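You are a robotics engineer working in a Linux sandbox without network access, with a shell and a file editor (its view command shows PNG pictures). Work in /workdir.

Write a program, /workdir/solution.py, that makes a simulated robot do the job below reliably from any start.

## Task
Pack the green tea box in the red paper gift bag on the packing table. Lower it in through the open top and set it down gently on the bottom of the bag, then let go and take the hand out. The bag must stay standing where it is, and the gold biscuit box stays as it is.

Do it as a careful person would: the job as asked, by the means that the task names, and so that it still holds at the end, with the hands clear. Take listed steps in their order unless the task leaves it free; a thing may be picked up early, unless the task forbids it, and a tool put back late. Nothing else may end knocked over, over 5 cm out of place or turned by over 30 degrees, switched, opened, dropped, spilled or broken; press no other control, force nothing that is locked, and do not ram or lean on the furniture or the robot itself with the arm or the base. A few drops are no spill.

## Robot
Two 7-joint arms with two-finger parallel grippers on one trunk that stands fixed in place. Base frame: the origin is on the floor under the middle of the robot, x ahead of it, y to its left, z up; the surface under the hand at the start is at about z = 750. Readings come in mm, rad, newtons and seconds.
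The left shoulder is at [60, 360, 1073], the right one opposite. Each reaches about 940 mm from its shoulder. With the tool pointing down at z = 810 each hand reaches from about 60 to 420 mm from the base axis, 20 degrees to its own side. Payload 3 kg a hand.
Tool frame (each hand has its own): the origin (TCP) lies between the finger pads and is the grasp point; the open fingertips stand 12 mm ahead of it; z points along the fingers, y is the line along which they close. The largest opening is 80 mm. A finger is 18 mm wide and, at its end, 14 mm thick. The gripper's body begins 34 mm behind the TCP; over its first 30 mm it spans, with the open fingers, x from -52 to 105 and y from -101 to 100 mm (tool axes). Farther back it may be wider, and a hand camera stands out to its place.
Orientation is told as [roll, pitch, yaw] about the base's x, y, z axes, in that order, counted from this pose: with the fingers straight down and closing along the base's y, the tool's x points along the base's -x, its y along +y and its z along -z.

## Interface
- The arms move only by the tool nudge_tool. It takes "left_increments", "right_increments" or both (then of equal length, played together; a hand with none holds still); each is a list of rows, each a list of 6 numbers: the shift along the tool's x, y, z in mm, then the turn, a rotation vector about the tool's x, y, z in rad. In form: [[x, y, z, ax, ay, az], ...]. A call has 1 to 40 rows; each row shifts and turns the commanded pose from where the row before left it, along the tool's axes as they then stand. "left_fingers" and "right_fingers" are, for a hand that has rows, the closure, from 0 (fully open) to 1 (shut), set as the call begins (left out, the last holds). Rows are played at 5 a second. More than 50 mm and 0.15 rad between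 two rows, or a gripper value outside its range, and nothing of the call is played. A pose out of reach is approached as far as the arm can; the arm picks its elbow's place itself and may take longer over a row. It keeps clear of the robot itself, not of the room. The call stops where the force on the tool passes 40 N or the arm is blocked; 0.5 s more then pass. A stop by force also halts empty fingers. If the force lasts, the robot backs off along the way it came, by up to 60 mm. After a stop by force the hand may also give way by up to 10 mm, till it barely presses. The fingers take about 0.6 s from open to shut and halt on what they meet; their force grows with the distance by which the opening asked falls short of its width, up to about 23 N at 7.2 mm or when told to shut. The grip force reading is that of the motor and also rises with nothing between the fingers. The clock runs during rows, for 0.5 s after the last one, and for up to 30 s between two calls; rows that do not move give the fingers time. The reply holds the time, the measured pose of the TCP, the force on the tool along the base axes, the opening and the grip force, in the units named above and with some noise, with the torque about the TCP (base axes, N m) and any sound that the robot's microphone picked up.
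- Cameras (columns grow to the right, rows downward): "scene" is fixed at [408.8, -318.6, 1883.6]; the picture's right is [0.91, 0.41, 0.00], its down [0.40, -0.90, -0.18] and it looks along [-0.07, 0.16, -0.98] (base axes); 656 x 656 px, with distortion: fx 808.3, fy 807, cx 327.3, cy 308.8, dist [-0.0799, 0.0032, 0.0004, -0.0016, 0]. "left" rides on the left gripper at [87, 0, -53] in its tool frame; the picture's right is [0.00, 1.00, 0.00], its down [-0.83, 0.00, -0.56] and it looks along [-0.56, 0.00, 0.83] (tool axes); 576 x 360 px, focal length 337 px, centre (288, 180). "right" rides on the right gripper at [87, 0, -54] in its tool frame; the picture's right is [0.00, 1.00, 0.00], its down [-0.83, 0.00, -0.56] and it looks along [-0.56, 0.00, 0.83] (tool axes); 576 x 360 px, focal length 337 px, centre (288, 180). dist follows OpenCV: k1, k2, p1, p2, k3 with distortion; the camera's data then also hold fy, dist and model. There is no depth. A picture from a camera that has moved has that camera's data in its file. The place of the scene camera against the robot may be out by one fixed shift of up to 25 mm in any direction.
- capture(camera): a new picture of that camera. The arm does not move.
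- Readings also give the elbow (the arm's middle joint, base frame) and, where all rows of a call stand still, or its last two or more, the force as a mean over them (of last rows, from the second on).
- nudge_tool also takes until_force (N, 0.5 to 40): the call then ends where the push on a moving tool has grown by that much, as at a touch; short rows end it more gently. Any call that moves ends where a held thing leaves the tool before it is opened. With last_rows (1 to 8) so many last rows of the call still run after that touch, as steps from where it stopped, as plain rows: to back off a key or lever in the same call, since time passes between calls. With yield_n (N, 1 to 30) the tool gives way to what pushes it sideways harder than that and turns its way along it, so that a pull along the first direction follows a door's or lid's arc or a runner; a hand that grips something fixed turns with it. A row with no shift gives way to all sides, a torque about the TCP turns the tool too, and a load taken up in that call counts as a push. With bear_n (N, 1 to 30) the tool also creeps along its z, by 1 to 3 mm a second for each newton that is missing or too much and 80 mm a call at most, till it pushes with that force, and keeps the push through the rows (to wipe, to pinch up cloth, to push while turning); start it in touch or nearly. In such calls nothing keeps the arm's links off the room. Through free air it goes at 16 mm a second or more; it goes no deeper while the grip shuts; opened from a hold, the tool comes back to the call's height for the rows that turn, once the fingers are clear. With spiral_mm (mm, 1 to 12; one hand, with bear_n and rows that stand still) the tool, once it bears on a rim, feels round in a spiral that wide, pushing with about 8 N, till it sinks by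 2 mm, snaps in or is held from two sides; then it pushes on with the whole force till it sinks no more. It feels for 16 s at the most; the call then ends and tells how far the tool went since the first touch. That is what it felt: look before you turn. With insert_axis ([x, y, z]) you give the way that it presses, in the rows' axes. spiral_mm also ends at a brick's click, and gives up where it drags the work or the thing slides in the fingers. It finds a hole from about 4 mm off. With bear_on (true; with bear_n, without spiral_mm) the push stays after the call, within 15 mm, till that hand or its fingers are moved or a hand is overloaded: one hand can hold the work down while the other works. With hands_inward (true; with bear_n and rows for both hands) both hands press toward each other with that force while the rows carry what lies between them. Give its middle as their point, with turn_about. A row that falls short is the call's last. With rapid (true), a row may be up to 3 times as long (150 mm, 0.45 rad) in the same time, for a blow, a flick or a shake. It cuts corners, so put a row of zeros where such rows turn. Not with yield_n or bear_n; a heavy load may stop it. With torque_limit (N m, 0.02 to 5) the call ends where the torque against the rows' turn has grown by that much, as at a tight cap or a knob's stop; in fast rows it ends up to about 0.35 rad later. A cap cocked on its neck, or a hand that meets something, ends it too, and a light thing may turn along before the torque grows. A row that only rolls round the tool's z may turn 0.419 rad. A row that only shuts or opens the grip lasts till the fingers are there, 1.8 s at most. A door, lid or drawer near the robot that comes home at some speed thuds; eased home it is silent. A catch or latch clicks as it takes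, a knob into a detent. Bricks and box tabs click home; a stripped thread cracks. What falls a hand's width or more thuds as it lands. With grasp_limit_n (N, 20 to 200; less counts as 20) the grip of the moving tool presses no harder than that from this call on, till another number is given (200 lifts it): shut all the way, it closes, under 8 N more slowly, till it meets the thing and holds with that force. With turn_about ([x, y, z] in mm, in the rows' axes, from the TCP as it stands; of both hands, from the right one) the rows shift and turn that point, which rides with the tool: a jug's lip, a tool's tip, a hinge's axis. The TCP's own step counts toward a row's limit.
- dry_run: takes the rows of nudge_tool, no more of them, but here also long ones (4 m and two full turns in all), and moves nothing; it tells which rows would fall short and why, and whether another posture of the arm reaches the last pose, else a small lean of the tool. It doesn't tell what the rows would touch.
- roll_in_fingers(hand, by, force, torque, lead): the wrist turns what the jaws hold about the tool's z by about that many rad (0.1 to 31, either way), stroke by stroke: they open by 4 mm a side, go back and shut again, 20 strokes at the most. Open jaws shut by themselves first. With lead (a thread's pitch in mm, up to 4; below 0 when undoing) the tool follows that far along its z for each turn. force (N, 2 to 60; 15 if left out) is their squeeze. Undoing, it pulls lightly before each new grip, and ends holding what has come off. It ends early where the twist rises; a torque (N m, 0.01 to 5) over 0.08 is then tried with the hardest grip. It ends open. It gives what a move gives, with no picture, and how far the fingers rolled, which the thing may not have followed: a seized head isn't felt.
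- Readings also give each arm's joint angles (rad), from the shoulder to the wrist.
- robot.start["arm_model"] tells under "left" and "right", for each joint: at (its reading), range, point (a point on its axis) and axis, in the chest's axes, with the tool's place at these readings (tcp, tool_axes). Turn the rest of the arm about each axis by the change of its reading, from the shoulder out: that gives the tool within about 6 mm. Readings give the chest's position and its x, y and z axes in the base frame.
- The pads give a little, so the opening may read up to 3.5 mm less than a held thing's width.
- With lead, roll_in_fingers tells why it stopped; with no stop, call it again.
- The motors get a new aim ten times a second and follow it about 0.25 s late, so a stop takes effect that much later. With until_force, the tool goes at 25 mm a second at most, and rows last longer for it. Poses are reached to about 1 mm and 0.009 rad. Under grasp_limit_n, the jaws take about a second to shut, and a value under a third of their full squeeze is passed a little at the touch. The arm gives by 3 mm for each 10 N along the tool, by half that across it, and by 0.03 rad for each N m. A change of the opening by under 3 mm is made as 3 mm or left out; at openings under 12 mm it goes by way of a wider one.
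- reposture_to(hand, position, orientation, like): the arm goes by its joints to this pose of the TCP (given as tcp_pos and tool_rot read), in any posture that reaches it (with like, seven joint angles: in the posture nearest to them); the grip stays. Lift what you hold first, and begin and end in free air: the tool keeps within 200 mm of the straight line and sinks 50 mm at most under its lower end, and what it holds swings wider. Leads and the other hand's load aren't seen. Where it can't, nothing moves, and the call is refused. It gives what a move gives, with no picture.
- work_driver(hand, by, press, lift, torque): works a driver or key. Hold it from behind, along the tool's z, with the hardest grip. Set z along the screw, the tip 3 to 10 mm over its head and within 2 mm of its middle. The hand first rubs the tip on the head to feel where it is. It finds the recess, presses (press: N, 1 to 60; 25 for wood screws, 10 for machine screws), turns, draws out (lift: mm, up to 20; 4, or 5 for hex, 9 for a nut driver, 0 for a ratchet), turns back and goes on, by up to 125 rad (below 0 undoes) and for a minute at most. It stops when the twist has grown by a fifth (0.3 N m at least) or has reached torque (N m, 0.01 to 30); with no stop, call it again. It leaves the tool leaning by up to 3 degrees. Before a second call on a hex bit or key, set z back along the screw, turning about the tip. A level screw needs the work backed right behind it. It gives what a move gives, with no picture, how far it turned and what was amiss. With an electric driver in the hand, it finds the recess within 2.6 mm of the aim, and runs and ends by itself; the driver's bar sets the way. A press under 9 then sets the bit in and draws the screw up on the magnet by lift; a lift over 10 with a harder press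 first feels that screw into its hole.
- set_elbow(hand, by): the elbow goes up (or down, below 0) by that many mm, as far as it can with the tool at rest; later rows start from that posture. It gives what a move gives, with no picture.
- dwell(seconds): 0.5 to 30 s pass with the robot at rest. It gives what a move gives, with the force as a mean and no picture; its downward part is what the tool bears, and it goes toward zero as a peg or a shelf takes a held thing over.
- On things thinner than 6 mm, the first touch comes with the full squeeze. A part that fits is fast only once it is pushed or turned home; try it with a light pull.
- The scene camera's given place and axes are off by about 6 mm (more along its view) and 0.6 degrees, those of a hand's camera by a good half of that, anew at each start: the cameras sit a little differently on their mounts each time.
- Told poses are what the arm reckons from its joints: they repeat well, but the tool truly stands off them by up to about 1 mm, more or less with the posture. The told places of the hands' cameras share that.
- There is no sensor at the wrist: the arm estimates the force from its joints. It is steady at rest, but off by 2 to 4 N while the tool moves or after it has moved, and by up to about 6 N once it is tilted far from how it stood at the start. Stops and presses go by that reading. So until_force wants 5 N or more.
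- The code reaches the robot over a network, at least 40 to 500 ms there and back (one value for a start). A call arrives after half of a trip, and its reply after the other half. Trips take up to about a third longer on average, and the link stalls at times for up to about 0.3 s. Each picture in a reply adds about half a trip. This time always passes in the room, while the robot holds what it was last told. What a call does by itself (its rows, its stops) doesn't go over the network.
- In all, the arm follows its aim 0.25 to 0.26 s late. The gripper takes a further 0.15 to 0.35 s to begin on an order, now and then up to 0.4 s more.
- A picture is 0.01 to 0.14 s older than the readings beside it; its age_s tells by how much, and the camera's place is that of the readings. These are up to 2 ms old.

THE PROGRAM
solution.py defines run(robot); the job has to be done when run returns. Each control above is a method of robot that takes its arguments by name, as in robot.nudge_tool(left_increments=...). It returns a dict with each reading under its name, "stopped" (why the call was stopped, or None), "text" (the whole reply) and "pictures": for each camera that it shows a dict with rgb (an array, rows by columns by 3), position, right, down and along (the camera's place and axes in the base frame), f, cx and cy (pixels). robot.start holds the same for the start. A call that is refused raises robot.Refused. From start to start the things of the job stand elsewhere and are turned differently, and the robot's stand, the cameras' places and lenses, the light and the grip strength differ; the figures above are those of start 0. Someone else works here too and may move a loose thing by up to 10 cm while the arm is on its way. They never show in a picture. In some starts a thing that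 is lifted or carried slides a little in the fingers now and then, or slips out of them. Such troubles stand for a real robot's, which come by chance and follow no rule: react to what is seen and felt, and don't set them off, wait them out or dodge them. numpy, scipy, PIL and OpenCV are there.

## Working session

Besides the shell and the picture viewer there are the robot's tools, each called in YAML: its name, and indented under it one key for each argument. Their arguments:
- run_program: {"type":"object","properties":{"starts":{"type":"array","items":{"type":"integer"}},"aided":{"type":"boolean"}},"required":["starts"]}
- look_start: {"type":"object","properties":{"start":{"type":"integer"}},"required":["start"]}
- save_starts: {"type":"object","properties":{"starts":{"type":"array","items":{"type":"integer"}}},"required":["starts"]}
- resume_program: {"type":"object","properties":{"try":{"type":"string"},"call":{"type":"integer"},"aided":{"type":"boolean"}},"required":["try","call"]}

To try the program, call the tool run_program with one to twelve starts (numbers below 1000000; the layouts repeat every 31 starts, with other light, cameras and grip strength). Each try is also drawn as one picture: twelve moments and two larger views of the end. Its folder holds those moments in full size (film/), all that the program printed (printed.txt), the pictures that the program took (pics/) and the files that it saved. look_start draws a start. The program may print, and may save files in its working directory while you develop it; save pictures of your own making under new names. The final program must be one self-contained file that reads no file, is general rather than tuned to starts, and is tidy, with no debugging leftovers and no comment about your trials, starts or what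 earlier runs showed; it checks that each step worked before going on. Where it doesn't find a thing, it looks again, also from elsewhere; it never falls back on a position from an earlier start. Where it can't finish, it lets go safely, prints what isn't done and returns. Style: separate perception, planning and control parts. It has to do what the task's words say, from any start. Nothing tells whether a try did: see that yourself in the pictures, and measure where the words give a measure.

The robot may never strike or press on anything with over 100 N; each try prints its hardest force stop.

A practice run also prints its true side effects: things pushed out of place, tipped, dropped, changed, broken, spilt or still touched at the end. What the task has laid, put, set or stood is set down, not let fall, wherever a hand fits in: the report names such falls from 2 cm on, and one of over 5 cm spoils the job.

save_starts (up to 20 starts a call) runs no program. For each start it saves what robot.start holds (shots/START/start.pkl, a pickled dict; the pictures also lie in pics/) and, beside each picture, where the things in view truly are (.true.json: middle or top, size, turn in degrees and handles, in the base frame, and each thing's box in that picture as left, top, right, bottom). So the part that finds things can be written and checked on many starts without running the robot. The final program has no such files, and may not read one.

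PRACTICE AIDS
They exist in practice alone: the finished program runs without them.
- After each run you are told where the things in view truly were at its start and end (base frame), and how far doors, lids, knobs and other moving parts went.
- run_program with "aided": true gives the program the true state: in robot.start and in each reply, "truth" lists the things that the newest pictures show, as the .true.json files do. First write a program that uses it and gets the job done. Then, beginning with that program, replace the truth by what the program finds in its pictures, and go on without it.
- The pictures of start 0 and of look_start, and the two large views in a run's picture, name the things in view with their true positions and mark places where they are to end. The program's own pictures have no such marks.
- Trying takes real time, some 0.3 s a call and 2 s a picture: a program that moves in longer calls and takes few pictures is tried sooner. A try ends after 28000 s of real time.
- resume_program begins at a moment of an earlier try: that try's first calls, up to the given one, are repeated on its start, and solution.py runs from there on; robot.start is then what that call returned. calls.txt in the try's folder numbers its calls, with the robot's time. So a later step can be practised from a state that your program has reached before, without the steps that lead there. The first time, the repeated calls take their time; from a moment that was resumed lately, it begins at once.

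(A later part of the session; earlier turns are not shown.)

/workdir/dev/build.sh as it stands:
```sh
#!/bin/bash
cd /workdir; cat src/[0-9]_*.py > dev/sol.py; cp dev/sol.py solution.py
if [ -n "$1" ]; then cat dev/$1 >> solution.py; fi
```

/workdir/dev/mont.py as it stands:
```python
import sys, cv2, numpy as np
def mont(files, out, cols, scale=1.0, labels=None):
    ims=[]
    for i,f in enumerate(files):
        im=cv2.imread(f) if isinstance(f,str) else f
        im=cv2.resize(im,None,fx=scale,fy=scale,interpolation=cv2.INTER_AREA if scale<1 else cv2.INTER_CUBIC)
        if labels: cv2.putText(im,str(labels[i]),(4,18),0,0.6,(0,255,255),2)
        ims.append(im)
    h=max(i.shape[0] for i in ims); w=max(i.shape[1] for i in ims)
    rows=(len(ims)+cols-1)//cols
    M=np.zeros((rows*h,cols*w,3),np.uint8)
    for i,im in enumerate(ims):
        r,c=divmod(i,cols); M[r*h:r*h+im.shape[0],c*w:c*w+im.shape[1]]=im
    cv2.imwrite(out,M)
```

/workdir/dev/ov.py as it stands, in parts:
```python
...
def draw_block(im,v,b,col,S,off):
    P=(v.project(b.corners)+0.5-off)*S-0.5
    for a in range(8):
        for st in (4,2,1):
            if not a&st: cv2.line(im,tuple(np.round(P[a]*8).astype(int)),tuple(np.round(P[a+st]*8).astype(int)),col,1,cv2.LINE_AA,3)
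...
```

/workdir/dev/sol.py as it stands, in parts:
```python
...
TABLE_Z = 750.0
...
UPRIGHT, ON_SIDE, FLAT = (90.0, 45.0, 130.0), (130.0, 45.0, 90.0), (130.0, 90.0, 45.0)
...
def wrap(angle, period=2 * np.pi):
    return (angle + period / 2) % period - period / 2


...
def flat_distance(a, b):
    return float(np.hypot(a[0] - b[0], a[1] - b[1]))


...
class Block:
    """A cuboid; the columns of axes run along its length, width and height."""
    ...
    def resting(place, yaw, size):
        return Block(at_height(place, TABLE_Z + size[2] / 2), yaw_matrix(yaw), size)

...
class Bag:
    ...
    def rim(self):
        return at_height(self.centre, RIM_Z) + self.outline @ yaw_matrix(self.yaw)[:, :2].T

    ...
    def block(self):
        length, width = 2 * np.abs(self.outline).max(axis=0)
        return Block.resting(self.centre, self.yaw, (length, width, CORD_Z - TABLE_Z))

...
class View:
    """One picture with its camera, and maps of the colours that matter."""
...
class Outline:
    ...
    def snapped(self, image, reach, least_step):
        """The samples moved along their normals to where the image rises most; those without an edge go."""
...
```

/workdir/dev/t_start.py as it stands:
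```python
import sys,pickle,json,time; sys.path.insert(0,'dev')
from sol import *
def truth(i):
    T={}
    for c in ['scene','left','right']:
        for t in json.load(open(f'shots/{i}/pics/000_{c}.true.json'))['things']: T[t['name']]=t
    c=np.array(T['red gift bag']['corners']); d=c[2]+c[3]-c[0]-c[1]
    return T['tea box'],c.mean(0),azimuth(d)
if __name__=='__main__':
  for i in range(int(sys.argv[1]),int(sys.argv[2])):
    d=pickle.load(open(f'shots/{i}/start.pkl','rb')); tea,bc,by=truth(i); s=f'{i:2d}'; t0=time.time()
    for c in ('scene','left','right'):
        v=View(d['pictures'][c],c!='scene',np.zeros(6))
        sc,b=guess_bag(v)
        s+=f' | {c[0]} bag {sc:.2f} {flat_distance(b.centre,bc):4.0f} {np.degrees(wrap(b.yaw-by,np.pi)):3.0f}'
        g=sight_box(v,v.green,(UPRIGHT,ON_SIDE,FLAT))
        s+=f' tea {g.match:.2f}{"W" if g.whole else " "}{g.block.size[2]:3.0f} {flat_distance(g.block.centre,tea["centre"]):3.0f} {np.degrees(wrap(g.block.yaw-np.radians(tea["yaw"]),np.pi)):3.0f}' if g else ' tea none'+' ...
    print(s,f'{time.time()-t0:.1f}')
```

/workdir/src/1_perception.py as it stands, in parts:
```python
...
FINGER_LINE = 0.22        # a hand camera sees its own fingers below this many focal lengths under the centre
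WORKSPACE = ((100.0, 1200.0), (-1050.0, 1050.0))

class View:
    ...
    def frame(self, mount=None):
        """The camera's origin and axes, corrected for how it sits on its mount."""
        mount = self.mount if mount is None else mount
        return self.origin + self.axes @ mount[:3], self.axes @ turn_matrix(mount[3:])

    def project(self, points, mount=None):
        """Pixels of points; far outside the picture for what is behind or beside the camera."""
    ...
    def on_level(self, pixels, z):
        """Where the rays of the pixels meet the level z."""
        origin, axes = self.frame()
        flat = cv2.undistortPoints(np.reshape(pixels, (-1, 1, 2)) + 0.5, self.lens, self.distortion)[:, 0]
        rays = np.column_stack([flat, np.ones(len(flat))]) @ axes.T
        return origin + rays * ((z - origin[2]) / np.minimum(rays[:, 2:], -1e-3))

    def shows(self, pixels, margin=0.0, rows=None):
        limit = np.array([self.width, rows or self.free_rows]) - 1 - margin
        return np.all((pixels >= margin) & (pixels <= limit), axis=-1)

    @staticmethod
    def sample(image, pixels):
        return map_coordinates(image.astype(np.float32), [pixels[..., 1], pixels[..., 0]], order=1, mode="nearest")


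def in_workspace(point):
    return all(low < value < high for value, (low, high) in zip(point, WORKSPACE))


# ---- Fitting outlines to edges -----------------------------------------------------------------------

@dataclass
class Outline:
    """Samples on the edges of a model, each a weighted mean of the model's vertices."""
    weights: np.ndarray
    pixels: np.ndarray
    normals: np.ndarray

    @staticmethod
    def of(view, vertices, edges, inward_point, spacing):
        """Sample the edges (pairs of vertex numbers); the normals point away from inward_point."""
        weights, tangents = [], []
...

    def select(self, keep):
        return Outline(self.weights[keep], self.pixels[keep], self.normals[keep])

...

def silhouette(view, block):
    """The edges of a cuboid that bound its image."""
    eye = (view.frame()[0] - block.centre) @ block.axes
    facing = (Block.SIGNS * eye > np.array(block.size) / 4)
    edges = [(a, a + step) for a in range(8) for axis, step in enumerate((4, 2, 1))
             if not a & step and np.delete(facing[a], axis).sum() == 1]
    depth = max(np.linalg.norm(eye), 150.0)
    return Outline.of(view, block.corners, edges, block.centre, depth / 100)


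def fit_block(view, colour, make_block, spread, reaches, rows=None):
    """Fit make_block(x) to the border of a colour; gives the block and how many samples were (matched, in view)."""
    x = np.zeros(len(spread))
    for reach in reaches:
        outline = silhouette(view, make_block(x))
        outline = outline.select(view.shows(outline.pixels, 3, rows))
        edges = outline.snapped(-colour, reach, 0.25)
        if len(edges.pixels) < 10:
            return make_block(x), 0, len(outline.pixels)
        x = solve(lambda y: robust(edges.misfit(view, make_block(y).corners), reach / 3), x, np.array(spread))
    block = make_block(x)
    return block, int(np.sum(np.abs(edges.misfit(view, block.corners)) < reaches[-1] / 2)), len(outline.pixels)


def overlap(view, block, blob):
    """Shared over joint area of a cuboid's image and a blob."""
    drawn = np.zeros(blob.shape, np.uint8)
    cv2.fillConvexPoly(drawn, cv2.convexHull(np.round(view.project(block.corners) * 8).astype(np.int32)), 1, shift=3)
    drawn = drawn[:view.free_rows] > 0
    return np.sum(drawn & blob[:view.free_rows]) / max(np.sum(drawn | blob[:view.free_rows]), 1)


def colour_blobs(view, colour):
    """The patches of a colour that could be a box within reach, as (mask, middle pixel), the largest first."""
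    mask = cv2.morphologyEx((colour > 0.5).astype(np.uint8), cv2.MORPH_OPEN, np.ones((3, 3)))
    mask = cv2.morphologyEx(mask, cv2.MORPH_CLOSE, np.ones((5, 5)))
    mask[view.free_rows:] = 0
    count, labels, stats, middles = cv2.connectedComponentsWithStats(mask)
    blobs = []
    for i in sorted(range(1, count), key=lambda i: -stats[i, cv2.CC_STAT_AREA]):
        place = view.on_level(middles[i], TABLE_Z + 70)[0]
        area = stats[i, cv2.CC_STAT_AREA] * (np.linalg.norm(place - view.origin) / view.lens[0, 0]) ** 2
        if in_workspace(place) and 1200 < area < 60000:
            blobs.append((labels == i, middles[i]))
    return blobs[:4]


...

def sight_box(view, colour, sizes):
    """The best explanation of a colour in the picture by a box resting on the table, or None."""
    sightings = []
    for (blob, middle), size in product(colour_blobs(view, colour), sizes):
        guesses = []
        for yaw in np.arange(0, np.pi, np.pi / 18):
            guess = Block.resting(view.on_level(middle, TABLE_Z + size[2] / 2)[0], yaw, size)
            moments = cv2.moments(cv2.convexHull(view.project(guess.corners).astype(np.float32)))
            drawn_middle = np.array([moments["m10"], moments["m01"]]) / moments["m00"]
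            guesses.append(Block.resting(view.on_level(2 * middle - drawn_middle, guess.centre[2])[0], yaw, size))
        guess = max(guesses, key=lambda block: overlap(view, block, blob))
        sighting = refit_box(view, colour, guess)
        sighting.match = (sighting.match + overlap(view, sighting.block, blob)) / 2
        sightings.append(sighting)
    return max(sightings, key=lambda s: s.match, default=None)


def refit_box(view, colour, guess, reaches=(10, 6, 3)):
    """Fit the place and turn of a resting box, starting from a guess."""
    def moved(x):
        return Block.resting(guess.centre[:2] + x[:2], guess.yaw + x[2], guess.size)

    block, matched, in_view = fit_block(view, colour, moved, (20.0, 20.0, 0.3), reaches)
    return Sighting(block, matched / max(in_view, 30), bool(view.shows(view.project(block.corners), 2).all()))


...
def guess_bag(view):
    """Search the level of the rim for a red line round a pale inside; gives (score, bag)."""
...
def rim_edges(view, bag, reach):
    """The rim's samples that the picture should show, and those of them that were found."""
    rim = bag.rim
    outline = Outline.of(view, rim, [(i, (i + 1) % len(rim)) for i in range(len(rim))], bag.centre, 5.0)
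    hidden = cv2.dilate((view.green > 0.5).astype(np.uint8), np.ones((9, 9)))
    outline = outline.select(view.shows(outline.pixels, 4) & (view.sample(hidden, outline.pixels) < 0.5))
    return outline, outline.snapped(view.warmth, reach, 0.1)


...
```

View /workdir/dev/m.png

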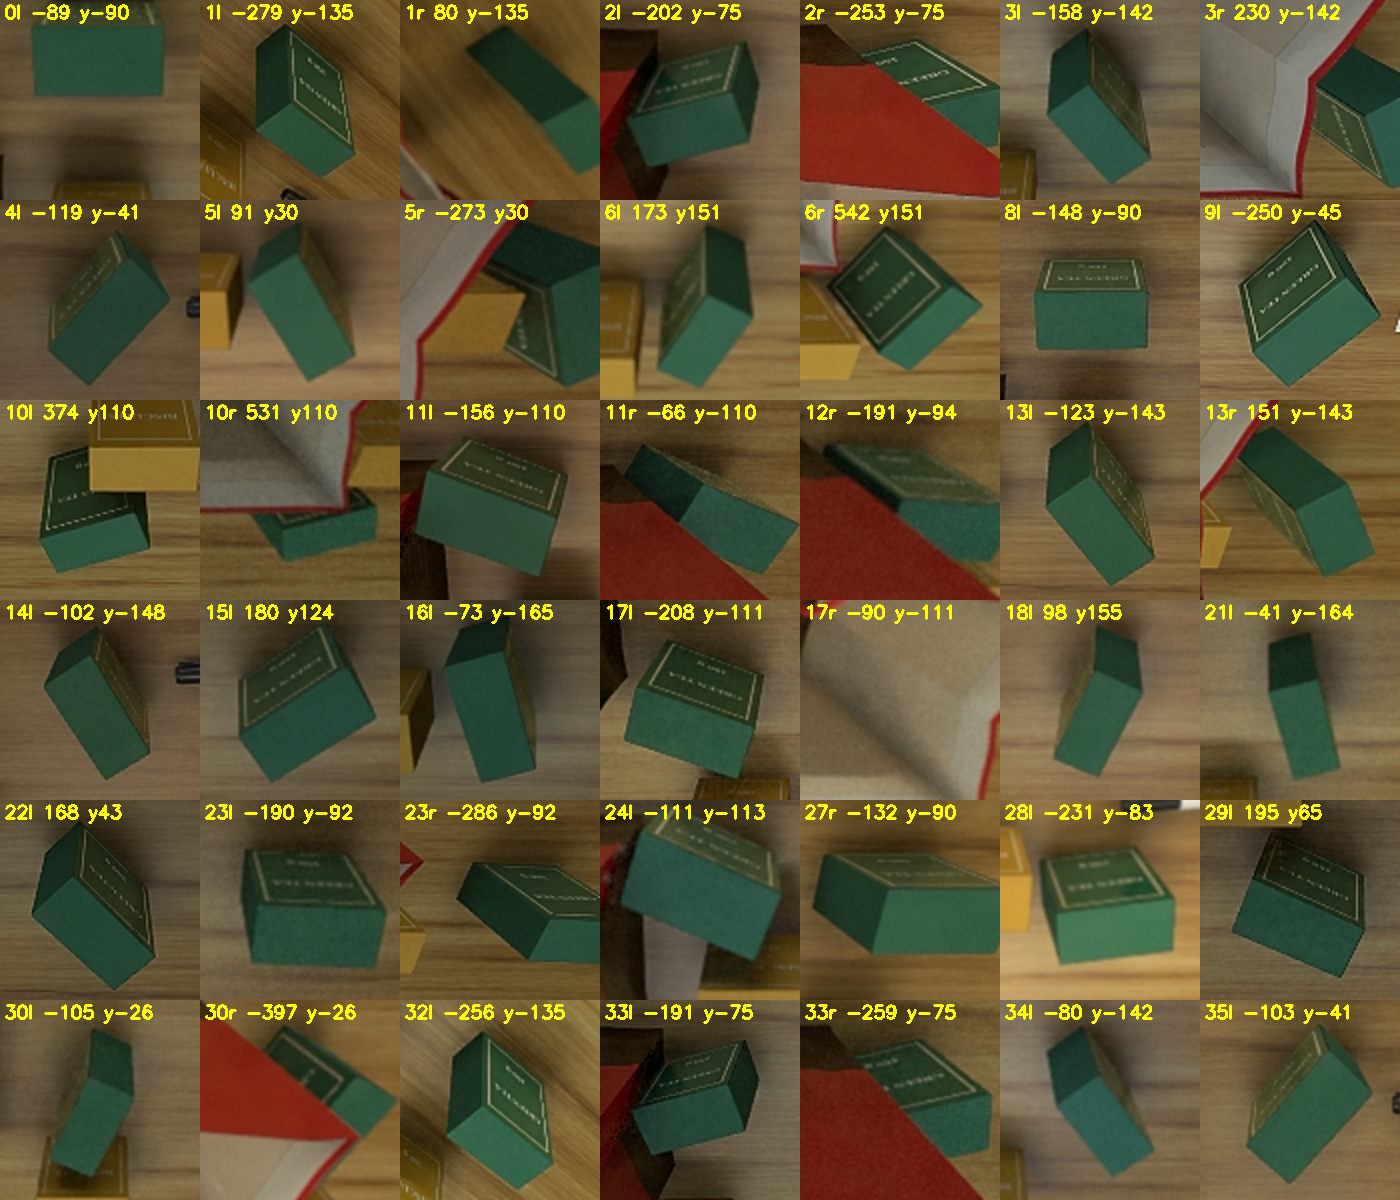

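```bash
cd /workdir; python - <<'E'
p='src/1_perception.py'; s=open(p).read()
old=s[s.index('def silhouette(view, block):'):s.index('def fit_block(')]
new='''def coloured_faces(view, block):
    """By corner and axis, whether that face shows the box's colour; the glossy broad ones don't at a flat angle."""
    eye, size = (view.frame()[0] - block.centre) @ block.axes, np.array(block.size)
    return 2 * Block.SIGNS * eye > size / 2 + (size == size.min()) * GLOSS_SINE * np.linalg.norm(eye)


def silhouette(view, block):
    """The edges of a box that bound its colour in the picture."""
    coloured = coloured_faces(view, block)
    edges = [(a, a + step) for a in range(8) for axis, step in enumerate((4, 2, 1))
             if not a & step and np.delete(coloured[a], axis).sum() == 1]
    depth = max(np.linalg.norm(view.origin - block.centre), 150.0)
    return Outline.of(view, block.corners, edges, block.centre, depth / 100)


'''
s=s.replace(old,new)
old=s[s.index('def overlap(view, block, blob):'):s.index('def colour_blobs(')]
new='''def drawn_box(view, block):
    """The mask of where the picture would show the box's colour."""
    drawn = np.zeros((view.height, view.width), np.uint8)
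    corners = np.round(view.project(block.corners) * 8).astype(np.int32)
    for face in coloured_faces(view, block).T:
        if face.any():
            cv2.fillConvexPoly(drawn, cv2.convexHull(corners[face]), 1, shift=3)
    drawn[view.free_rows:] = 0
    return drawn > 0


def overlap(mask, other):
    return np.sum(mask & other) / max(np.sum(mask | other), 1)


'''
s=s.replace(old,new)
s=s.replace('''            moments = cv2.moments(cv2.convexHull(view.project(guess.corners).astype(np.float32)))
            drawn_middle = np.array([moments["m10"], moments["m01"]]) / moments["m00"]
''','''            moments = cv2.moments(drawn_box(view, guess).astype(np.uint8))
            drawn_middle = np.array([moments["m10"], moments["m01"]]) / max(moments["m00"], 1)
''')
s=s.replace("guess = max(guesses, key=lambda block: overlap(view, block, blob))","guess = max(guesses, key=lambda block: overlap(drawn_box(view, block), blob))")
s=s.replace("(sighting.match + overlap(view, sighting.block, blob)) / 2","(sighting.match + overlap(drawn_box(view, sighting.block), blob)) / 2")
s=s.replace('''WORKSPACE = (''','''GLOSS_SINE = 0.33         # a printed face seen at a flatter angle than this mirrors the table
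WORKSPACE = (''')
open(p,'w').write(s)
E
bash dev/build.sh; (python dev/t_start.py 0 20 > /tmp/a.txt & python dev/t_start.py 20 40 > /tmp/b.txt; wait); cat /tmp/a.txt /tmp/b.txt
```

```text
 0 | s bag 0.70   12   1 tea 0.87W130  12  -2 | l bag 0.50    8   1 tea 0.97 130   2  -0 | r bag 0.72    8   1 tea none             1.2
 1 | s bag 0.63   16   2 tea 0.78W130  20  -1 | l bag 0.07  102 -82 tea 0.64 130   8  -6 | r bag 0.35   20  -6 tea 0.89 130   1   0 1.3
 2 | s bag 0.70   12   1 tea 0.53W130  23  -1 | l bag 0.36    4   1 tea 0.71W130   5   6 | r bag 0.63    4   1 tea 0.30W 90  69 -30 1.3
 3 | s bag 0.62    8   1 tea 0.76W130  12   2 | l bag 0.33    0   1 tea 0.77W130   2   0 | r bag 0.80    8   1 tea 0.69 130  57  20 1.3
 4 | s bag 0.51   19   1 tea 0.79W130  15  -2 | l bag 0.37    0   1 tea 0.78W130   4  -5 | r bag 0.69    0   1 tea 0.72  90  53 -81 1.3
 5 | s bag 0.69   12   1 tea 0.85W130   8   2 | l bag 0.20    0   1 tea 0.72W130   6   2 | r bag 0.54    8   1 tea 0.59 130  41   1 1.3
 6 | s bag 0.89    8   1 tea 0.85W130   9  -1 | l bag 0.19    6   1 tea 0.75W130   2   0 | r bag 0.66    8   1 tea 0.70W 45  38  82 1.3
 7 | s bag 0.71   12   1 tea 0.71W130  13   3 | l bag 0.31    2   1 tea 0.89 130   5  -0 | r bag 0.77    7   1 tea 0.99 130   3  -0 1.3
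 8 | s bag 0.56   16   1 tea 0.68W130  21  -0 | l bag 0.55    8   1 tea 0.91W130   8   0 | r bag 0.59    3   1 tea 0.80 130   4  -9 1.4
 9 | s bag 0.74   14   1 tea 0.68W130   6  -9 | l bag 0.08   84 -63 tea 0.78W130   3  -7 | r bag 0.56    2   1 tea none             1.3
10 | s bag 0.73   18   1 tea 0.88W130  12  -0 | l bag 0.33   13  -3 tea 0.48W130   7   4 | r bag 0.81    4   1 tea 0.31W 90  51  -4 1.3
11 | s bag 0.63   16   1 tea 0.83W130  19  -1 | l bag 0.11   10   1 tea 0.96W130   2   0 | r bag 0.66    4   1 tea 0.65W130   4  -0 1.3
12 | s bag 0.57    8   1 tea 0.75W130   3   8 | l bag 0.34    8  -3 tea 0.96 130   4  -1 | r bag 0.54    8   1 tea 0.46 130  45  -8 1.4
13 | s bag 0.40   12   1 tea 0.79W130  14  -0 | l bag 0.23    2   1 tea 0.77W130   1  -0 | r bag 0.68    2   1 tea 0.86W130   5  -1 1.3
14 | s bag 0.74   17   1 tea 0.84W130  16   2 | l bag 0.19   12  -3 tea 0.76W130   3   0 | r bag 0.58   13   1 tea 0.25  90  61  18 1.3
15 | s bag 0.47   19   1 tea 0.87W130  20   1 | l bag 0.29    6   1 tea 0.80W130   4  -1 | r bag 0.35    0   1 tea 0.57 130  63 -59 1.3
16 | s bag 0.44    8  -3 tea 0.82W130   4  -1 | l bag 0.14   75 -63 tea 0.93W130   5   0 | r bag 0.37   13   1 tea none             1.2
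17 | s bag 0.66    6   1 tea 0.80W130   3  -1 | l bag 0.28    0   1 tea 0.61W130   1  -1 | r bag 0.57    8   1 tea none             1.1
18 | s bag 0.48   29   1 tea 0.78W130  23   1 | l bag 0.35   10   1 tea 0.86W130   6  -3 | r bag 0.33    6   1 tea none             1.1
19 | s bag 0.60   10   1 tea 0.79W130   7   0 | l bag 0.20    7   1 tea 0.92 130   6  -0 | r bag 0.47    4   1 tea none             1.1
20 | s bag 0.72   21   1 tea 0.75W130  19   1 | l bag 0.27   16  -3 tea none             | r bag 0.72    4   1 tea 0.82  90  49  -0 1.2
21 | s bag 0.57   25   1 tea 0.83W130  32  -1 | l bag 0.44    0   1 tea 0.84W130   6   1 | r bag 0.50    6   1 tea 0.16 130  66  24 1.3
22 | s bag 0.60   12   1 tea 0.90W130  13   1 | l bag 0.21   12   1 tea 0.75W130   2  -0 | r bag 0.54    6   1 tea none             1.3
23 | s bag 0.71    6   1 tea 0.94W130   5  -0 | l bag 0.19    6   1 tea 0.57W130   3   6 | r bag 0.79    6   1 tea 0.71 130  14 -10 1.3
24 | s bag 0.78   19   1 tea 0.53W130  20  -1 | l bag 0.39    4   1 tea 0.98 130   5  -0 | r bag 0.41    4   1 tea none             1.3
25 | s bag 0.79   18   1 tea 0.75W130  12   0 | l bag 0.43    2   1 tea none             | r bag 0.57    4   1 tea none             1.2
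26 | s bag 0.61   22   1 tea 0.57W130  18   4 | l bag 0.33   12  -3 tea none             | r bag 0.52    6   1 tea none             1.2
27 | s bag 0.83   10   1 tea 0.84W130  10   0 | l bag 0.20   16  -3 tea none             | r bag 0.45   13   1 tea 0.97W130   2   0 1.2
28 | s bag 0.58    8   1 tea 0.80W130   8   0 | l bag 0.28    6   1 tea 0.63W130   5   4 | r bag 0.57    0   1 tea none             1.3
29 | s bag 0.67    6   1 tea 0.79W130   9  -1 | l bag 0.26    0   1 tea 0.66W130   3   0 | r bag 0.60    6   1 tea none             1.3
30 | s bag 0.48   13   1 tea 0.89W130   9   1 | l bag 0.54   12   1 tea 0.96W130  10   0 | r bag 0.48    0   1 tea 0.22W130  47  22 1.3
31 | s bag 0.30   22   1 tea 0.68W130  23   5 | l bag 0.13    8  -3 tea none             | r bag 0.77   12   1 tea none             1.2
32 | s bag 0.77   16  -2 tea 0.87W130  17  -1 | l bag 0.12  120  86 tea 0.66W130   4  -7 | r bag 0.51    8  -2 tea 0.95 130   6  -8 1.3
33 | s bag 0.74   16   1 tea 0.76W130  18  -1 | l bag 0.45    6   1 tea 0.68W130   8   6 | r bag 0.53    7   1 tea 0.52W 90  63 -57 1.4
34 | s bag 0.51    8   1 tea 0.86W130   2  -1 | l bag 0.48    0   1 tea 0.82W130   1   3 | r bag 0.36    8   1 tea none             1.2
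35 | s bag 0.42   13   1 tea 0.78W130  17   0 | l bag 0.41    0   1 tea 0.77W130   2  -3 | r bag 0.64    8   1 tea 0.82 130  14 -13 1.4
36 | s bag 0.39    6   1 tea 0.89W130   6  -0 | l bag 0.22    6   1 tea 0.85W130   2   2 | r bag 0.61    6   1 tea 0.66W130   8   0 1.3
37 | s bag 0.69   17   1 tea 0.74W130  11  -1 | l bag 0.23    0   1 tea 0.68W130   8   4 | r bag 0.71    6   1 tea 0.65W 90  54  46 1.2
38 | s bag 0.49    7   1 tea 0.85W130   7  -2 | l bag 0.14   12   1 tea 0.98 130   6  -1 | r bag 0.65    4   1 tea none             1.1
39 | s bag 0.54   16  -3 tea 0.84W130  20   0 | l bag 0.46    4   1 tea 0.97 130   5  -0 | r bag 0.59    8   1 tea none             1.1
```

```bash
cd /workdir; python dev/ov.py 1 7 left
```

```text
(no output)
```

View /workdir/dev/m.png

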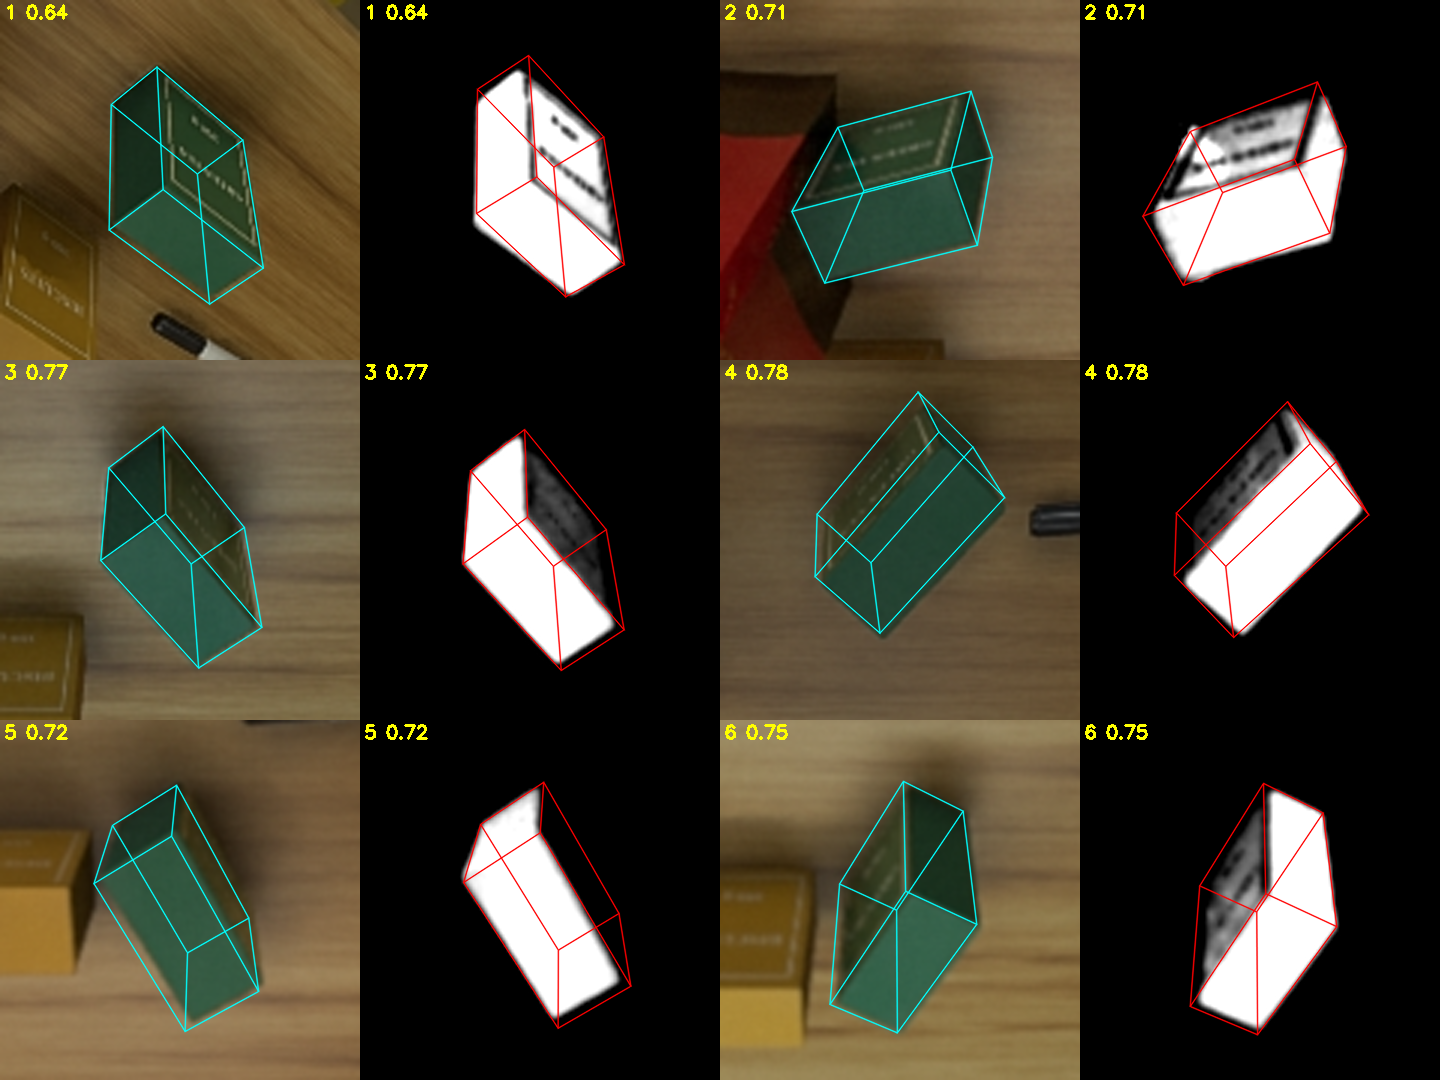

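```bash
cd /workdir; python - <<'E'
p='src/1_perception.py'; s=open(p).read()
s=s.replace("GLOSS_SINE = 0.33         # a printed face seen at a flatter angle than this mirrors the table","GLOSS_SINE = 0.7          # a printed face shows the box's colour for sure only at a steeper angle than this")
old=s[s.index('def drawn_box(view, block):'):s.index('def colour_blobs(')]
new='''def drawn(view, block, faces):
    """The mask of where the picture would show those faces, each given as a choice of corners."""
    mask = np.zeros((view.height, view.width), np.uint8)
    corners = np.round(view.project(block.corners) * 8).astype(np.int32)
    for face in faces:
        if face.any():
            cv2.fillConvexPoly(mask, cv2.convexHull(corners[face]), 1, shift=3)
    return mask[:view.free_rows] > 0


def overlap(view, block, blob):
    """How well a box and a patch of its colour cover each other, from 0 to 1."""
    coloured, whole = drawn(view, block, coloured_faces(view, block).T), drawn(view, block, [np.ones(8, bool)])
    blob = blob[:view.free_rows]
    return np.sum(whole & blob) / max(np.sum(coloured | blob), 1)


'''
s=s.replace(old,new)
old=s[s.index('def sight_box(view, colour, sizes):'):s.index('def refit_box(')]
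new='''def sight_box(view, colour, sizes):
    """The best explanation of a colour in the picture by a box resting on the table, or None."""
    sightings = []
    for (blob, middle), size in product(colour_blobs(view, colour), sizes):
        places = view.on_level(np.array([middle, middle]), TABLE_Z + size[2] * np.array([[0.6], [0.9]]))
        guesses = [Block.resting(place, yaw, size) for place in places for yaw in np.arange(0, np.pi, np.pi / 18)]
        for guess in sorted(guesses, key=lambda block: -overlap(view, block, blob))[:2]:
            sighting = refit_box(view, colour, guess)
            sighting.match = (sighting.match + overlap(view, sighting.block, blob)) / 2
            sightings.append(sighting)
    return max(sightings, key=lambda s: s.match, default=None)


'''
s=s.replace(old,new)
s=s.replace("return origin + rays * ((z - origin[2]) / np.minimum(rays[:, 2:], -1e-3))","return origin + rays * ((z - origin[2]) / np.minimum(rays[:, 2:], -1e-3))")
open(p,'w').write(s)
p='dev/t_start.py'; s=open(p).read()
s=s.replace('''        sc,b=guess_bag(v)
        s+=f' | {c[0]} bag {sc:.2f} {flat_distance(b.centre,bc):4.0f} {np.degrees(wrap(b.yaw-by,np.pi)):3.0f}'
''','''        s+=' | '+c[0]
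''')
open('dev/t_box.py','w').write(s)
E
bash dev/build.sh; (python dev/t_box.py 0 20 > /tmp/a.txt & python dev/t_box.py 20 40 > /tmp/b.txt; wait); cat /tmp/a.txt /tmp/b.txt
```

```text
 0 | s tea 0.87W130  12  -2 | l tea 0.97 130   2  -0 | r tea none             0.3
 1 | s tea 0.78W130  20  -1 | l tea 0.78 130   9  -6 | r tea 0.90 130   1   0 0.3
 2 | s tea 0.52W130  10   0 | l tea 0.82W130   5   6 | r tea 0.29W 90  61 -32 0.3
 3 | s tea 0.76W130  12   2 | l tea 0.77W130   2   0 | r tea 0.50  45  40  28 0.3
 4 | s tea 0.87W130  15  -2 | l tea 0.79W130   4  -5 | r tea 0.72  45  53 -73 0.3
 5 | s tea 0.85W130   8   2 | l tea 0.72W130   6   2 | r tea 0.66 130  12 -57 0.3
 6 | s tea 0.85W130   9  -1 | l tea 0.78W130   2   0 | r tea 0.80W130  19  -8 0.4
 7 | s tea 0.83W130  13   3 | l tea 0.87 130   5  -0 | r tea 0.99 130   4  -0 0.3
 8 | s tea 0.81W130  21   0 | l tea 0.91W130   8   0 | r tea 0.77 130  19 -11 0.3
 9 | s tea 0.70W130   6  -9 | l tea 0.80W130   7  -7 | r tea none             0.2
10 | s tea 0.88W130  12  -0 | l tea 0.66W130  10 -12 | r tea 0.57W130  11  21 0.4
11 | s tea 0.83W130  19  -1 | l tea 0.96W130   2   0 | r tea 0.65W130   4  -0 0.3
12 | s tea 0.77W130  11   5 | l tea 0.97 130   4  -1 | r tea 0.48W130  19  68 0.3
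13 | s tea 0.79W130  14  -0 | l tea 0.77W130   1  -0 | r tea 0.86W130   5  -1 0.3
14 | s tea 0.84W130  16   2 | l tea 0.76W130   3   0 | r tea 0.47 130  85  -2 0.3
15 | s tea 0.87W130  20   1 | l tea 0.97W130   4  -1 | r tea 0.37 130  38  36 0.3
16 | s tea 0.83W130   4  -1 | l tea 0.93W130   5   0 | r tea none             0.3
17 | s tea 0.80W130   3  -1 | l tea 0.80W130   1  -1 | r tea none             0.2
18 | s tea 0.78W130  23   1 | l tea 0.86W130   6  -3 | r tea none             0.2
19 | s tea 0.79W130   7   0 | l tea 0.92 130   6  -0 | r tea none             0.2
20 | s tea 0.76W130  19   2 | l tea none             | r tea 0.86  90  47  -0 0.2
21 | s tea 0.83W130  32  -1 | l tea 0.84W130   6   1 | r tea 0.35 130  25 -26 0.3
22 | s tea 0.90W130  13   1 | l tea 0.86W130   2   0 | r tea none             0.3
23 | s tea 0.94W130   5  -0 | l tea 0.77W130   6  -8 | r tea 0.94 130  10  -0 0.3
24 | s tea 0.54W130  20  -1 | l tea 0.98 130   5  -0 | r tea none             0.2
25 | s tea 0.84W130  12   1 | l tea none             | r tea none             0.1
26 | s tea 0.75W130  18   4 | l tea none             | r tea none             0.1
27 | s tea 0.97W130  10   0 | l tea none             | r tea 0.97W130   2  -0 0.3
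28 | s tea 0.81W130   8   0 | l tea 0.76W130   4   8 | r tea none             0.2
29 | s tea 0.79W130   9  -1 | l tea 0.81W130   4  -0 | r tea none             0.2
30 | s tea 0.89W130   9   1 | l tea 0.96W130  10   0 | r tea 0.37W 90  57  79 0.3
31 | s tea 0.82W130  23   5 | l tea none             | r tea none             0.2
32 | s tea 0.87W130  17  -1 | l tea 0.82W130   4  -7 | r tea 0.37 130  65 -75 0.3
33 | s tea 0.76W130  18  -1 | l tea 0.79W130   8   6 | r tea 0.52W 90  57 -57 0.4
34 | s tea 0.86W130   2  -1 | l tea 0.82W130   1   3 | r tea none             0.2
35 | s tea 0.78W130  17  -0 | l tea 0.77W130   2  -5 | r tea 0.91 130  18  18 0.4
36 | s tea 0.89W130   6  -0 | l tea 0.85W130   2   2 | r tea 0.70W130   8   0 0.4
37 | s tea 0.74W130  11  -1 | l tea 0.72W130   7   4 | r tea 0.84W130   8  -4 0.4
38 | s tea 0.86W130   7  -2 | l tea 0.98 130   6  -1 | r tea none             0.2
39 | s tea 0.84W130  20  -0 | l tea 0.97 130   5   0 | r tea none             0.2
```

```bash
cd /workdir; cat > dev/ov3.py <<'E'
import sys,pickle,json; sys.path.insert(0,'dev')
from sol import *
from mont import mont
from t_start import truth
from ov import draw_block
ims=[];lab=[]
for i in (2,4,9,28,23,1):
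    d=pickle.load(open(f'shots/{i}/start.pkl','rb')); tea,bc,by=truth(i)
    p=d['pictures']['left']; v=View(p,True,np.zeros(6))
    g=sight_box(v,v.green,(UPRIGHT,))
    tb=Block.resting(tea['centre'],np.radians(tea['yaw']),UPRIGHT)
    g2=refit_box(v,v.green,tb,(3,3))
    print(i,g.match,g2.match,np.degrees(wrap(g2.block.yaw-tb.yaw,np.pi)),np.degrees(wrap(g.block.yaw-tb.yaw,np.pi)))
    c=v.project(tb.centre[None])[0]; off=np.clip(np.round(c-50).astype(int),0,[v.width-100,v.height-100])
    S=5
    src=cv2.cvtColor((v.green*200).astype(np.uint8),cv2.COLOR_GRAY2BGR)
    im=cv2.resize(np.ascontiguousarray(src[off[1]:off[1]+100,off[0]:off[0]+100]),None,fx=S,fy=S,interpolation=cv2.INTER_CUBIC)
    draw_block(im,v,g.block,(0,0,255),S,off)
    o=silhouette(v,g.block); e=o.snapped(-v.green,3,0.25)
    for q,n in zip(o.pixels,o.normals):
        a=(q+0.5-off)*S-0.5; cv2.line(im,tuple(a.astype(int)),tuple((a+8*n).astype(int)),(0,255,0),1)
    for q in e.pixels: cv2.circle(im,tuple(np.round((q+0.5-off)*S-0.5).astype(int)),2,(255,0,0),-1)
    ims.append(im); lab.append(i)
mont(ims,'dev/m.png',3,1,lab)
E
python dev/ov3.py
```

```text
2 0.8226181886896173 0.6704545454545454 6.632651027488064 5.694841884464202
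4 0.7865395910085963 0.7 -5.3444670554495515 -5.327349799141844
9 0.795405585106383 0.6808510638297872 -6.724962797856153 -6.636545135190975
28 0.7622331307464547 0.6086956521739131 8.017709253832496 7.798083956755733
23 0.7717816091954023 0.55 6.0872529332013094 -8.045857108985128
1 0.7765606567046796 0.625 -6.55423474642967 -6.158115911216016
```

View /workdir/dev/m.png

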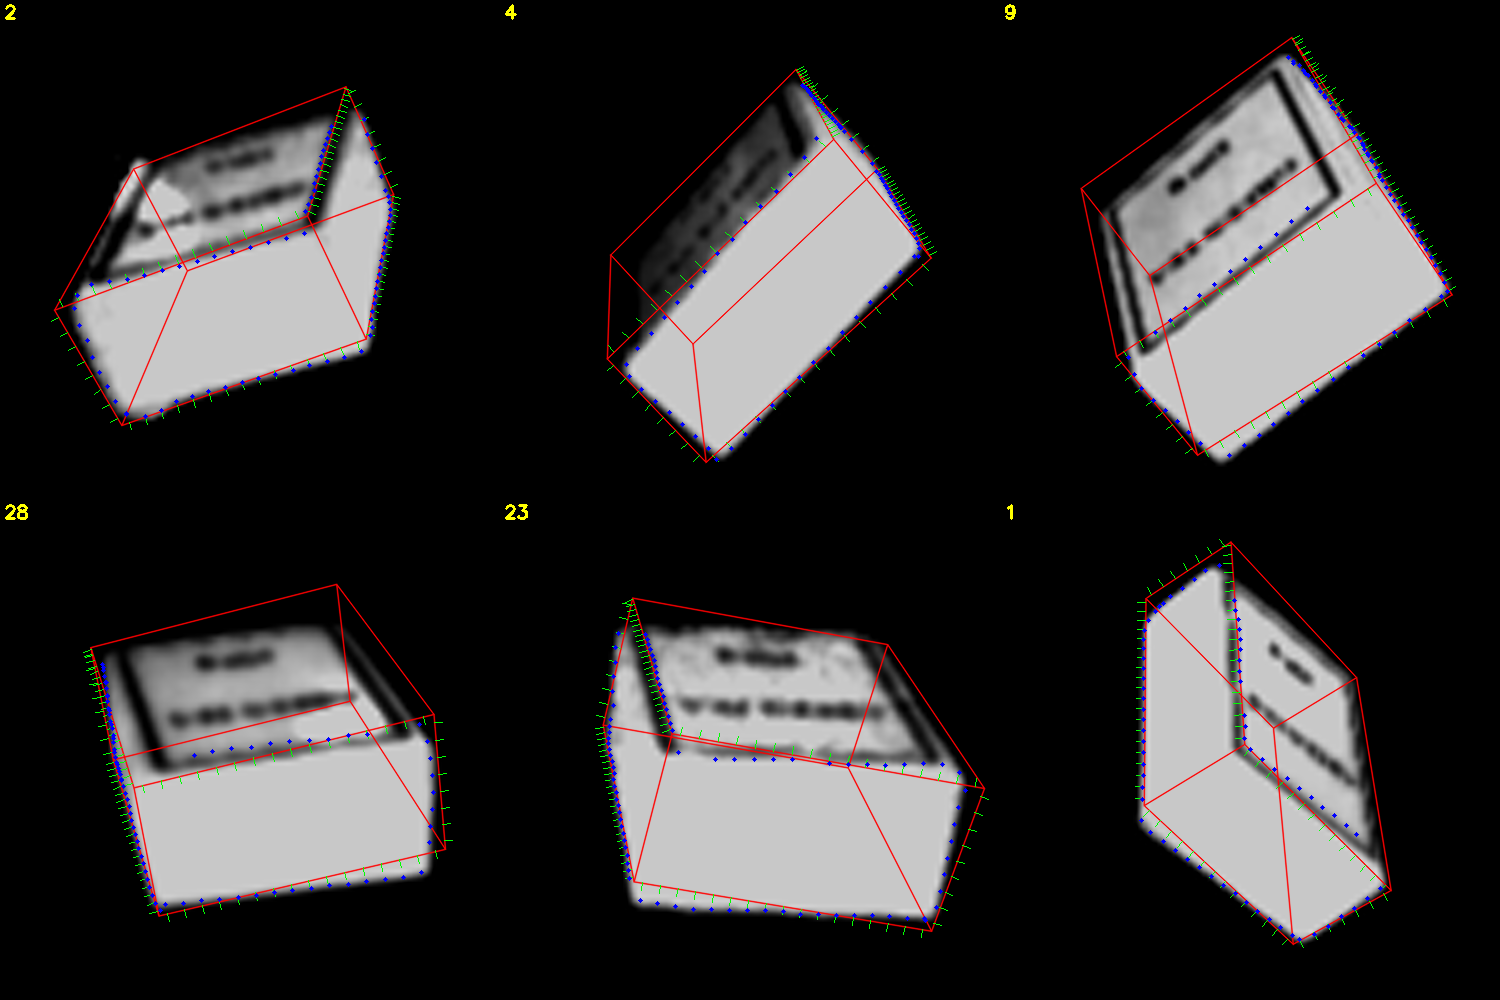

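```bash
cd /workdir; python - <<'E'
p='src/1_perception.py'; s=open(p).read()
old=s[s.index('    @staticmethod\n    def of(view'):s.index('    def select(self, keep):')]
new='''    @staticmethod
    def of(view, vertices, edges, count):
        """Sample each edge (from, to, a point on its inner side) count(from, to) times; the normals point outward."""
        weights, tangents, insides = [np.zeros((0, len(vertices)))], [np.zeros((0, 3))], [np.zeros((0, 3))]
        for a, b, inside in edges:
            share = np.linspace(0, 1, 2 * count(a, b) + 1)[1::2]
            rows = np.zeros((len(share), len(vertices)))
            rows[:, a], rows[:, b] = 1 - share, share
            weights.append(rows)
            tangents.append(np.tile(vertices[b] - vertices[a], (len(share), 1)))
            insides.append(np.tile(inside, (len(share), 1)))
        weights, tangents, insides = np.vstack(weights), np.vstack(tangents), np.vstack(insides)
        points = weights @ vertices
        pixels = view.project(points)
        normals = (view.project(points + 0.01 * tangents) - pixels)[:, ::-1] * [1, -1]
        normals /= np.linalg.norm(normals, axis=1, keepdims=True) + 1e-9
        inward = view.project(points + 0.01 * (insides - points)) - pixels
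        normals *= -np.sign(np.sum(normals * inward, axis=1, keepdims=True))
        return Outline(weights, pixels, normals)

'''
s=s.replace(old,new)
old=s[s.index('def silhouette(view, block):'):s.index('def fit_block(')]
new='''def silhouette(view, block):
    """The edges of a box that bound its colour in the picture."""
    coloured, corners, edges = coloured_faces(view, block), block.corners, []
    for a, (axis, step) in product(range(8), enumerate((4, 2, 1))):
        faces = [other for other in range(3) if other != axis and coloured[a, other]]
        if not a & step and len(faces) == 1:
            edges.append((a, a + step, corners[coloured[:, faces[0]]].mean(axis=0)))
    pixels = view.project(corners)
    return Outline.of(view, corners, edges, lambda a, b: int(np.clip(np.linalg.norm(pixels[a] - pixels[b]) / 3, 1, 40)))


'''
s=s.replace(old,new)
s=s.replace("outline = Outline.of(view, rim, [(i, (i + 1) % len(rim)) for i in range(len(rim))], bag.centre, 5.0)",
"""edges = [(i, (i + 1) % len(rim), bag.centre) for i in range(len(rim))]
    outline = Outline.of(view, rim, edges, lambda a, b: int(np.linalg.norm(rim[a] - rim[b]) / 5.0) + 1)""")
open(p,'w').write(s)
E
bash dev/build.sh; python dev/ov3.py; (python dev/t_box.py 0 20 > /tmp/a.txt & python dev/t_box.py 20 40 > /tmp/b.txt; wait); cat /tmp/a.txt /tmp/b.txt
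```

```text
2 0.8896387577472982 0.8235294117647058 0.23209253819182346 0.18948290822166464
4 0.8470944139580695 0.8088235294117647 -0.7073389432453872 -0.4040794743937223
9 0.8374737968868471 0.7272727272727273 0.2883282833558829 0.08751922587325434
28 0.8644971011566529 0.7972972972972973 0.6181094618714393 0.6472899945676962
23 0.8903675538656527 0.8333333333333334 -1.1573817242929771 -1.2678903431156183
1 0.9145137524557957 0.875 0.5294891930779713 0.5666685209951824
 0 | s tea 0.82W130   8  -1 | l tea 0.97 130   2  -0 | r tea none             0.3
 1 | s tea 0.83W130  25  -0 | l tea 0.91 130   6   1 | r tea 0.90 130   1   0 0.5
 2 | s tea 0.64W130  10   0 | l tea 0.89W130   4   0 | r tea 0.29W 90  66 -31 0.4
 3 | s tea 0.76W130  12   1 | l tea 0.86W130   2   1 | r tea 0.55  45  78  29 0.4
 4 | s tea 0.83W130  15   0 | l tea 0.85W130   5  -0 | r tea 0.74  45  52 -73 0.4
 5 | s tea 0.91W130   8   1 | l tea 0.79W130   6   3 | r tea 0.58 130  17 -65 0.5
 6 | s tea 0.91W130   9  -0 | l tea 0.89W130   1  -2 | r tea 0.89W130  14   1 0.5
 7 | s tea 0.86W130  13  -0 | l tea 0.97 130   5  -0 | r tea 0.99 130   3  -0 0.5
 8 | s tea 0.89W130  22  -0 | l tea 0.92W130   8  -0 | r tea 0.81 130  16 -10 0.4
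 9 | s tea 0.81W130   6  -1 | l tea 0.84W130   4   0 | r tea none             0.3
10 | s tea 0.84W130   9  -1 | l tea 0.76W130   9  -1 | r tea 0.63W130   9  -1 0.6
11 | s tea 0.86W130  19  -1 | l tea 0.97W130   2   0 | r tea 0.66W 90  10  -3 0.4
12 | s tea 0.76W130   8  -1 | l tea 0.97 130   4  -1 | r tea 0.38W 90  17 -15 0.5
13 | s tea 0.85W130  11  -0 | l tea 0.86W130   1  -0 | r tea 0.84W130   7  -0 0.4
14 | s tea 0.82W130  17   1 | l tea 0.83W130   2   0 | r tea 0.47 130  85  -2 0.3
15 | s tea 0.81W130  22  -0 | l tea 0.92W130   4   1 | r tea 0.37 130  38  36 0.4
16 | s tea 0.93W130   4  -0 | l tea 0.94W130   6  -0 | r tea none             0.4
17 | s tea 0.88W130   1  -1 | l tea 0.97W130   1  -0 | r tea none             0.4
18 | s tea 0.88W130  23   0 | l tea 0.82W130   5  -2 | r tea none             0.3
19 | s tea 0.91W130   8   0 | l tea 0.96 130   6  -0 | r tea none             0.3
20 | s tea 0.84W130  15   0 | l tea none             | r tea 0.89  90  49  -0 0.2
21 | s tea 0.94W130  32  -1 | l tea 0.81W130   5   1 | r tea 0.35 130  25 -26 0.4
22 | s tea 0.87W130  13   1 | l tea 0.98W130   2  -1 | r tea none             0.3
23 | s tea 0.95W130   4  -0 | l tea 0.89W130   5  -1 | r tea 0.99 130   9   0 0.4
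24 | s tea 0.67W130  20  -1 | l tea 0.98 130   5  -0 | r tea none             0.4
25 | s tea 0.96W130  12  -1 | l tea none             | r tea none             0.2
26 | s tea 0.85W130  19  -0 | l tea none             | r tea none             0.2
27 | s tea 0.94W130  10   1 | l tea none             | r tea 0.97W130   2  -0 0.3
28 | s tea 0.83W130   2   0 | l tea 0.86W130   3   1 | r tea none             0.3
29 | s tea 0.87W130   9  -1 | l tea 0.98W130   3  -0 | r tea none             0.3
30 | s tea 0.89W130   9   1 | l tea 0.96W130  10   0 | r tea 0.37W 90  52  87 0.5
31 | s tea 0.87W130  22  -0 | l tea none             | r tea none             0.2
32 | s tea 0.84W130  14  -0 | l tea 0.97W130   6  -1 | r tea 0.37 130  65 -75 0.4
33 | s tea 0.85W130  20  -0 | l tea 0.84W130   7   0 | r tea 0.50W 90  56 -57 0.5
34 | s tea 0.83W130   2  -0 | l tea 0.76W130   1   2 | r tea none             0.3
35 | s tea 0.86W130  17  -1 | l tea 0.85W130   2  -0 | r tea 0.94 130  14   8 0.5
36 | s tea 0.89W130   8   1 | l tea 0.83  90  12  -1 | r tea 0.86W130   8  -0 0.5
37 | s tea 0.81W130  14  -0 | l tea 0.86W130   4  -2 | r tea 0.85W130   5   4 0.5
38 | s tea 0.83W130   3  -1 | l tea 0.98 130   6  -1 | r tea none             0.3
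39 | s tea 0.86W130  19  -0 | l tea 0.97 130   5   0 | r tea none             0.4
```

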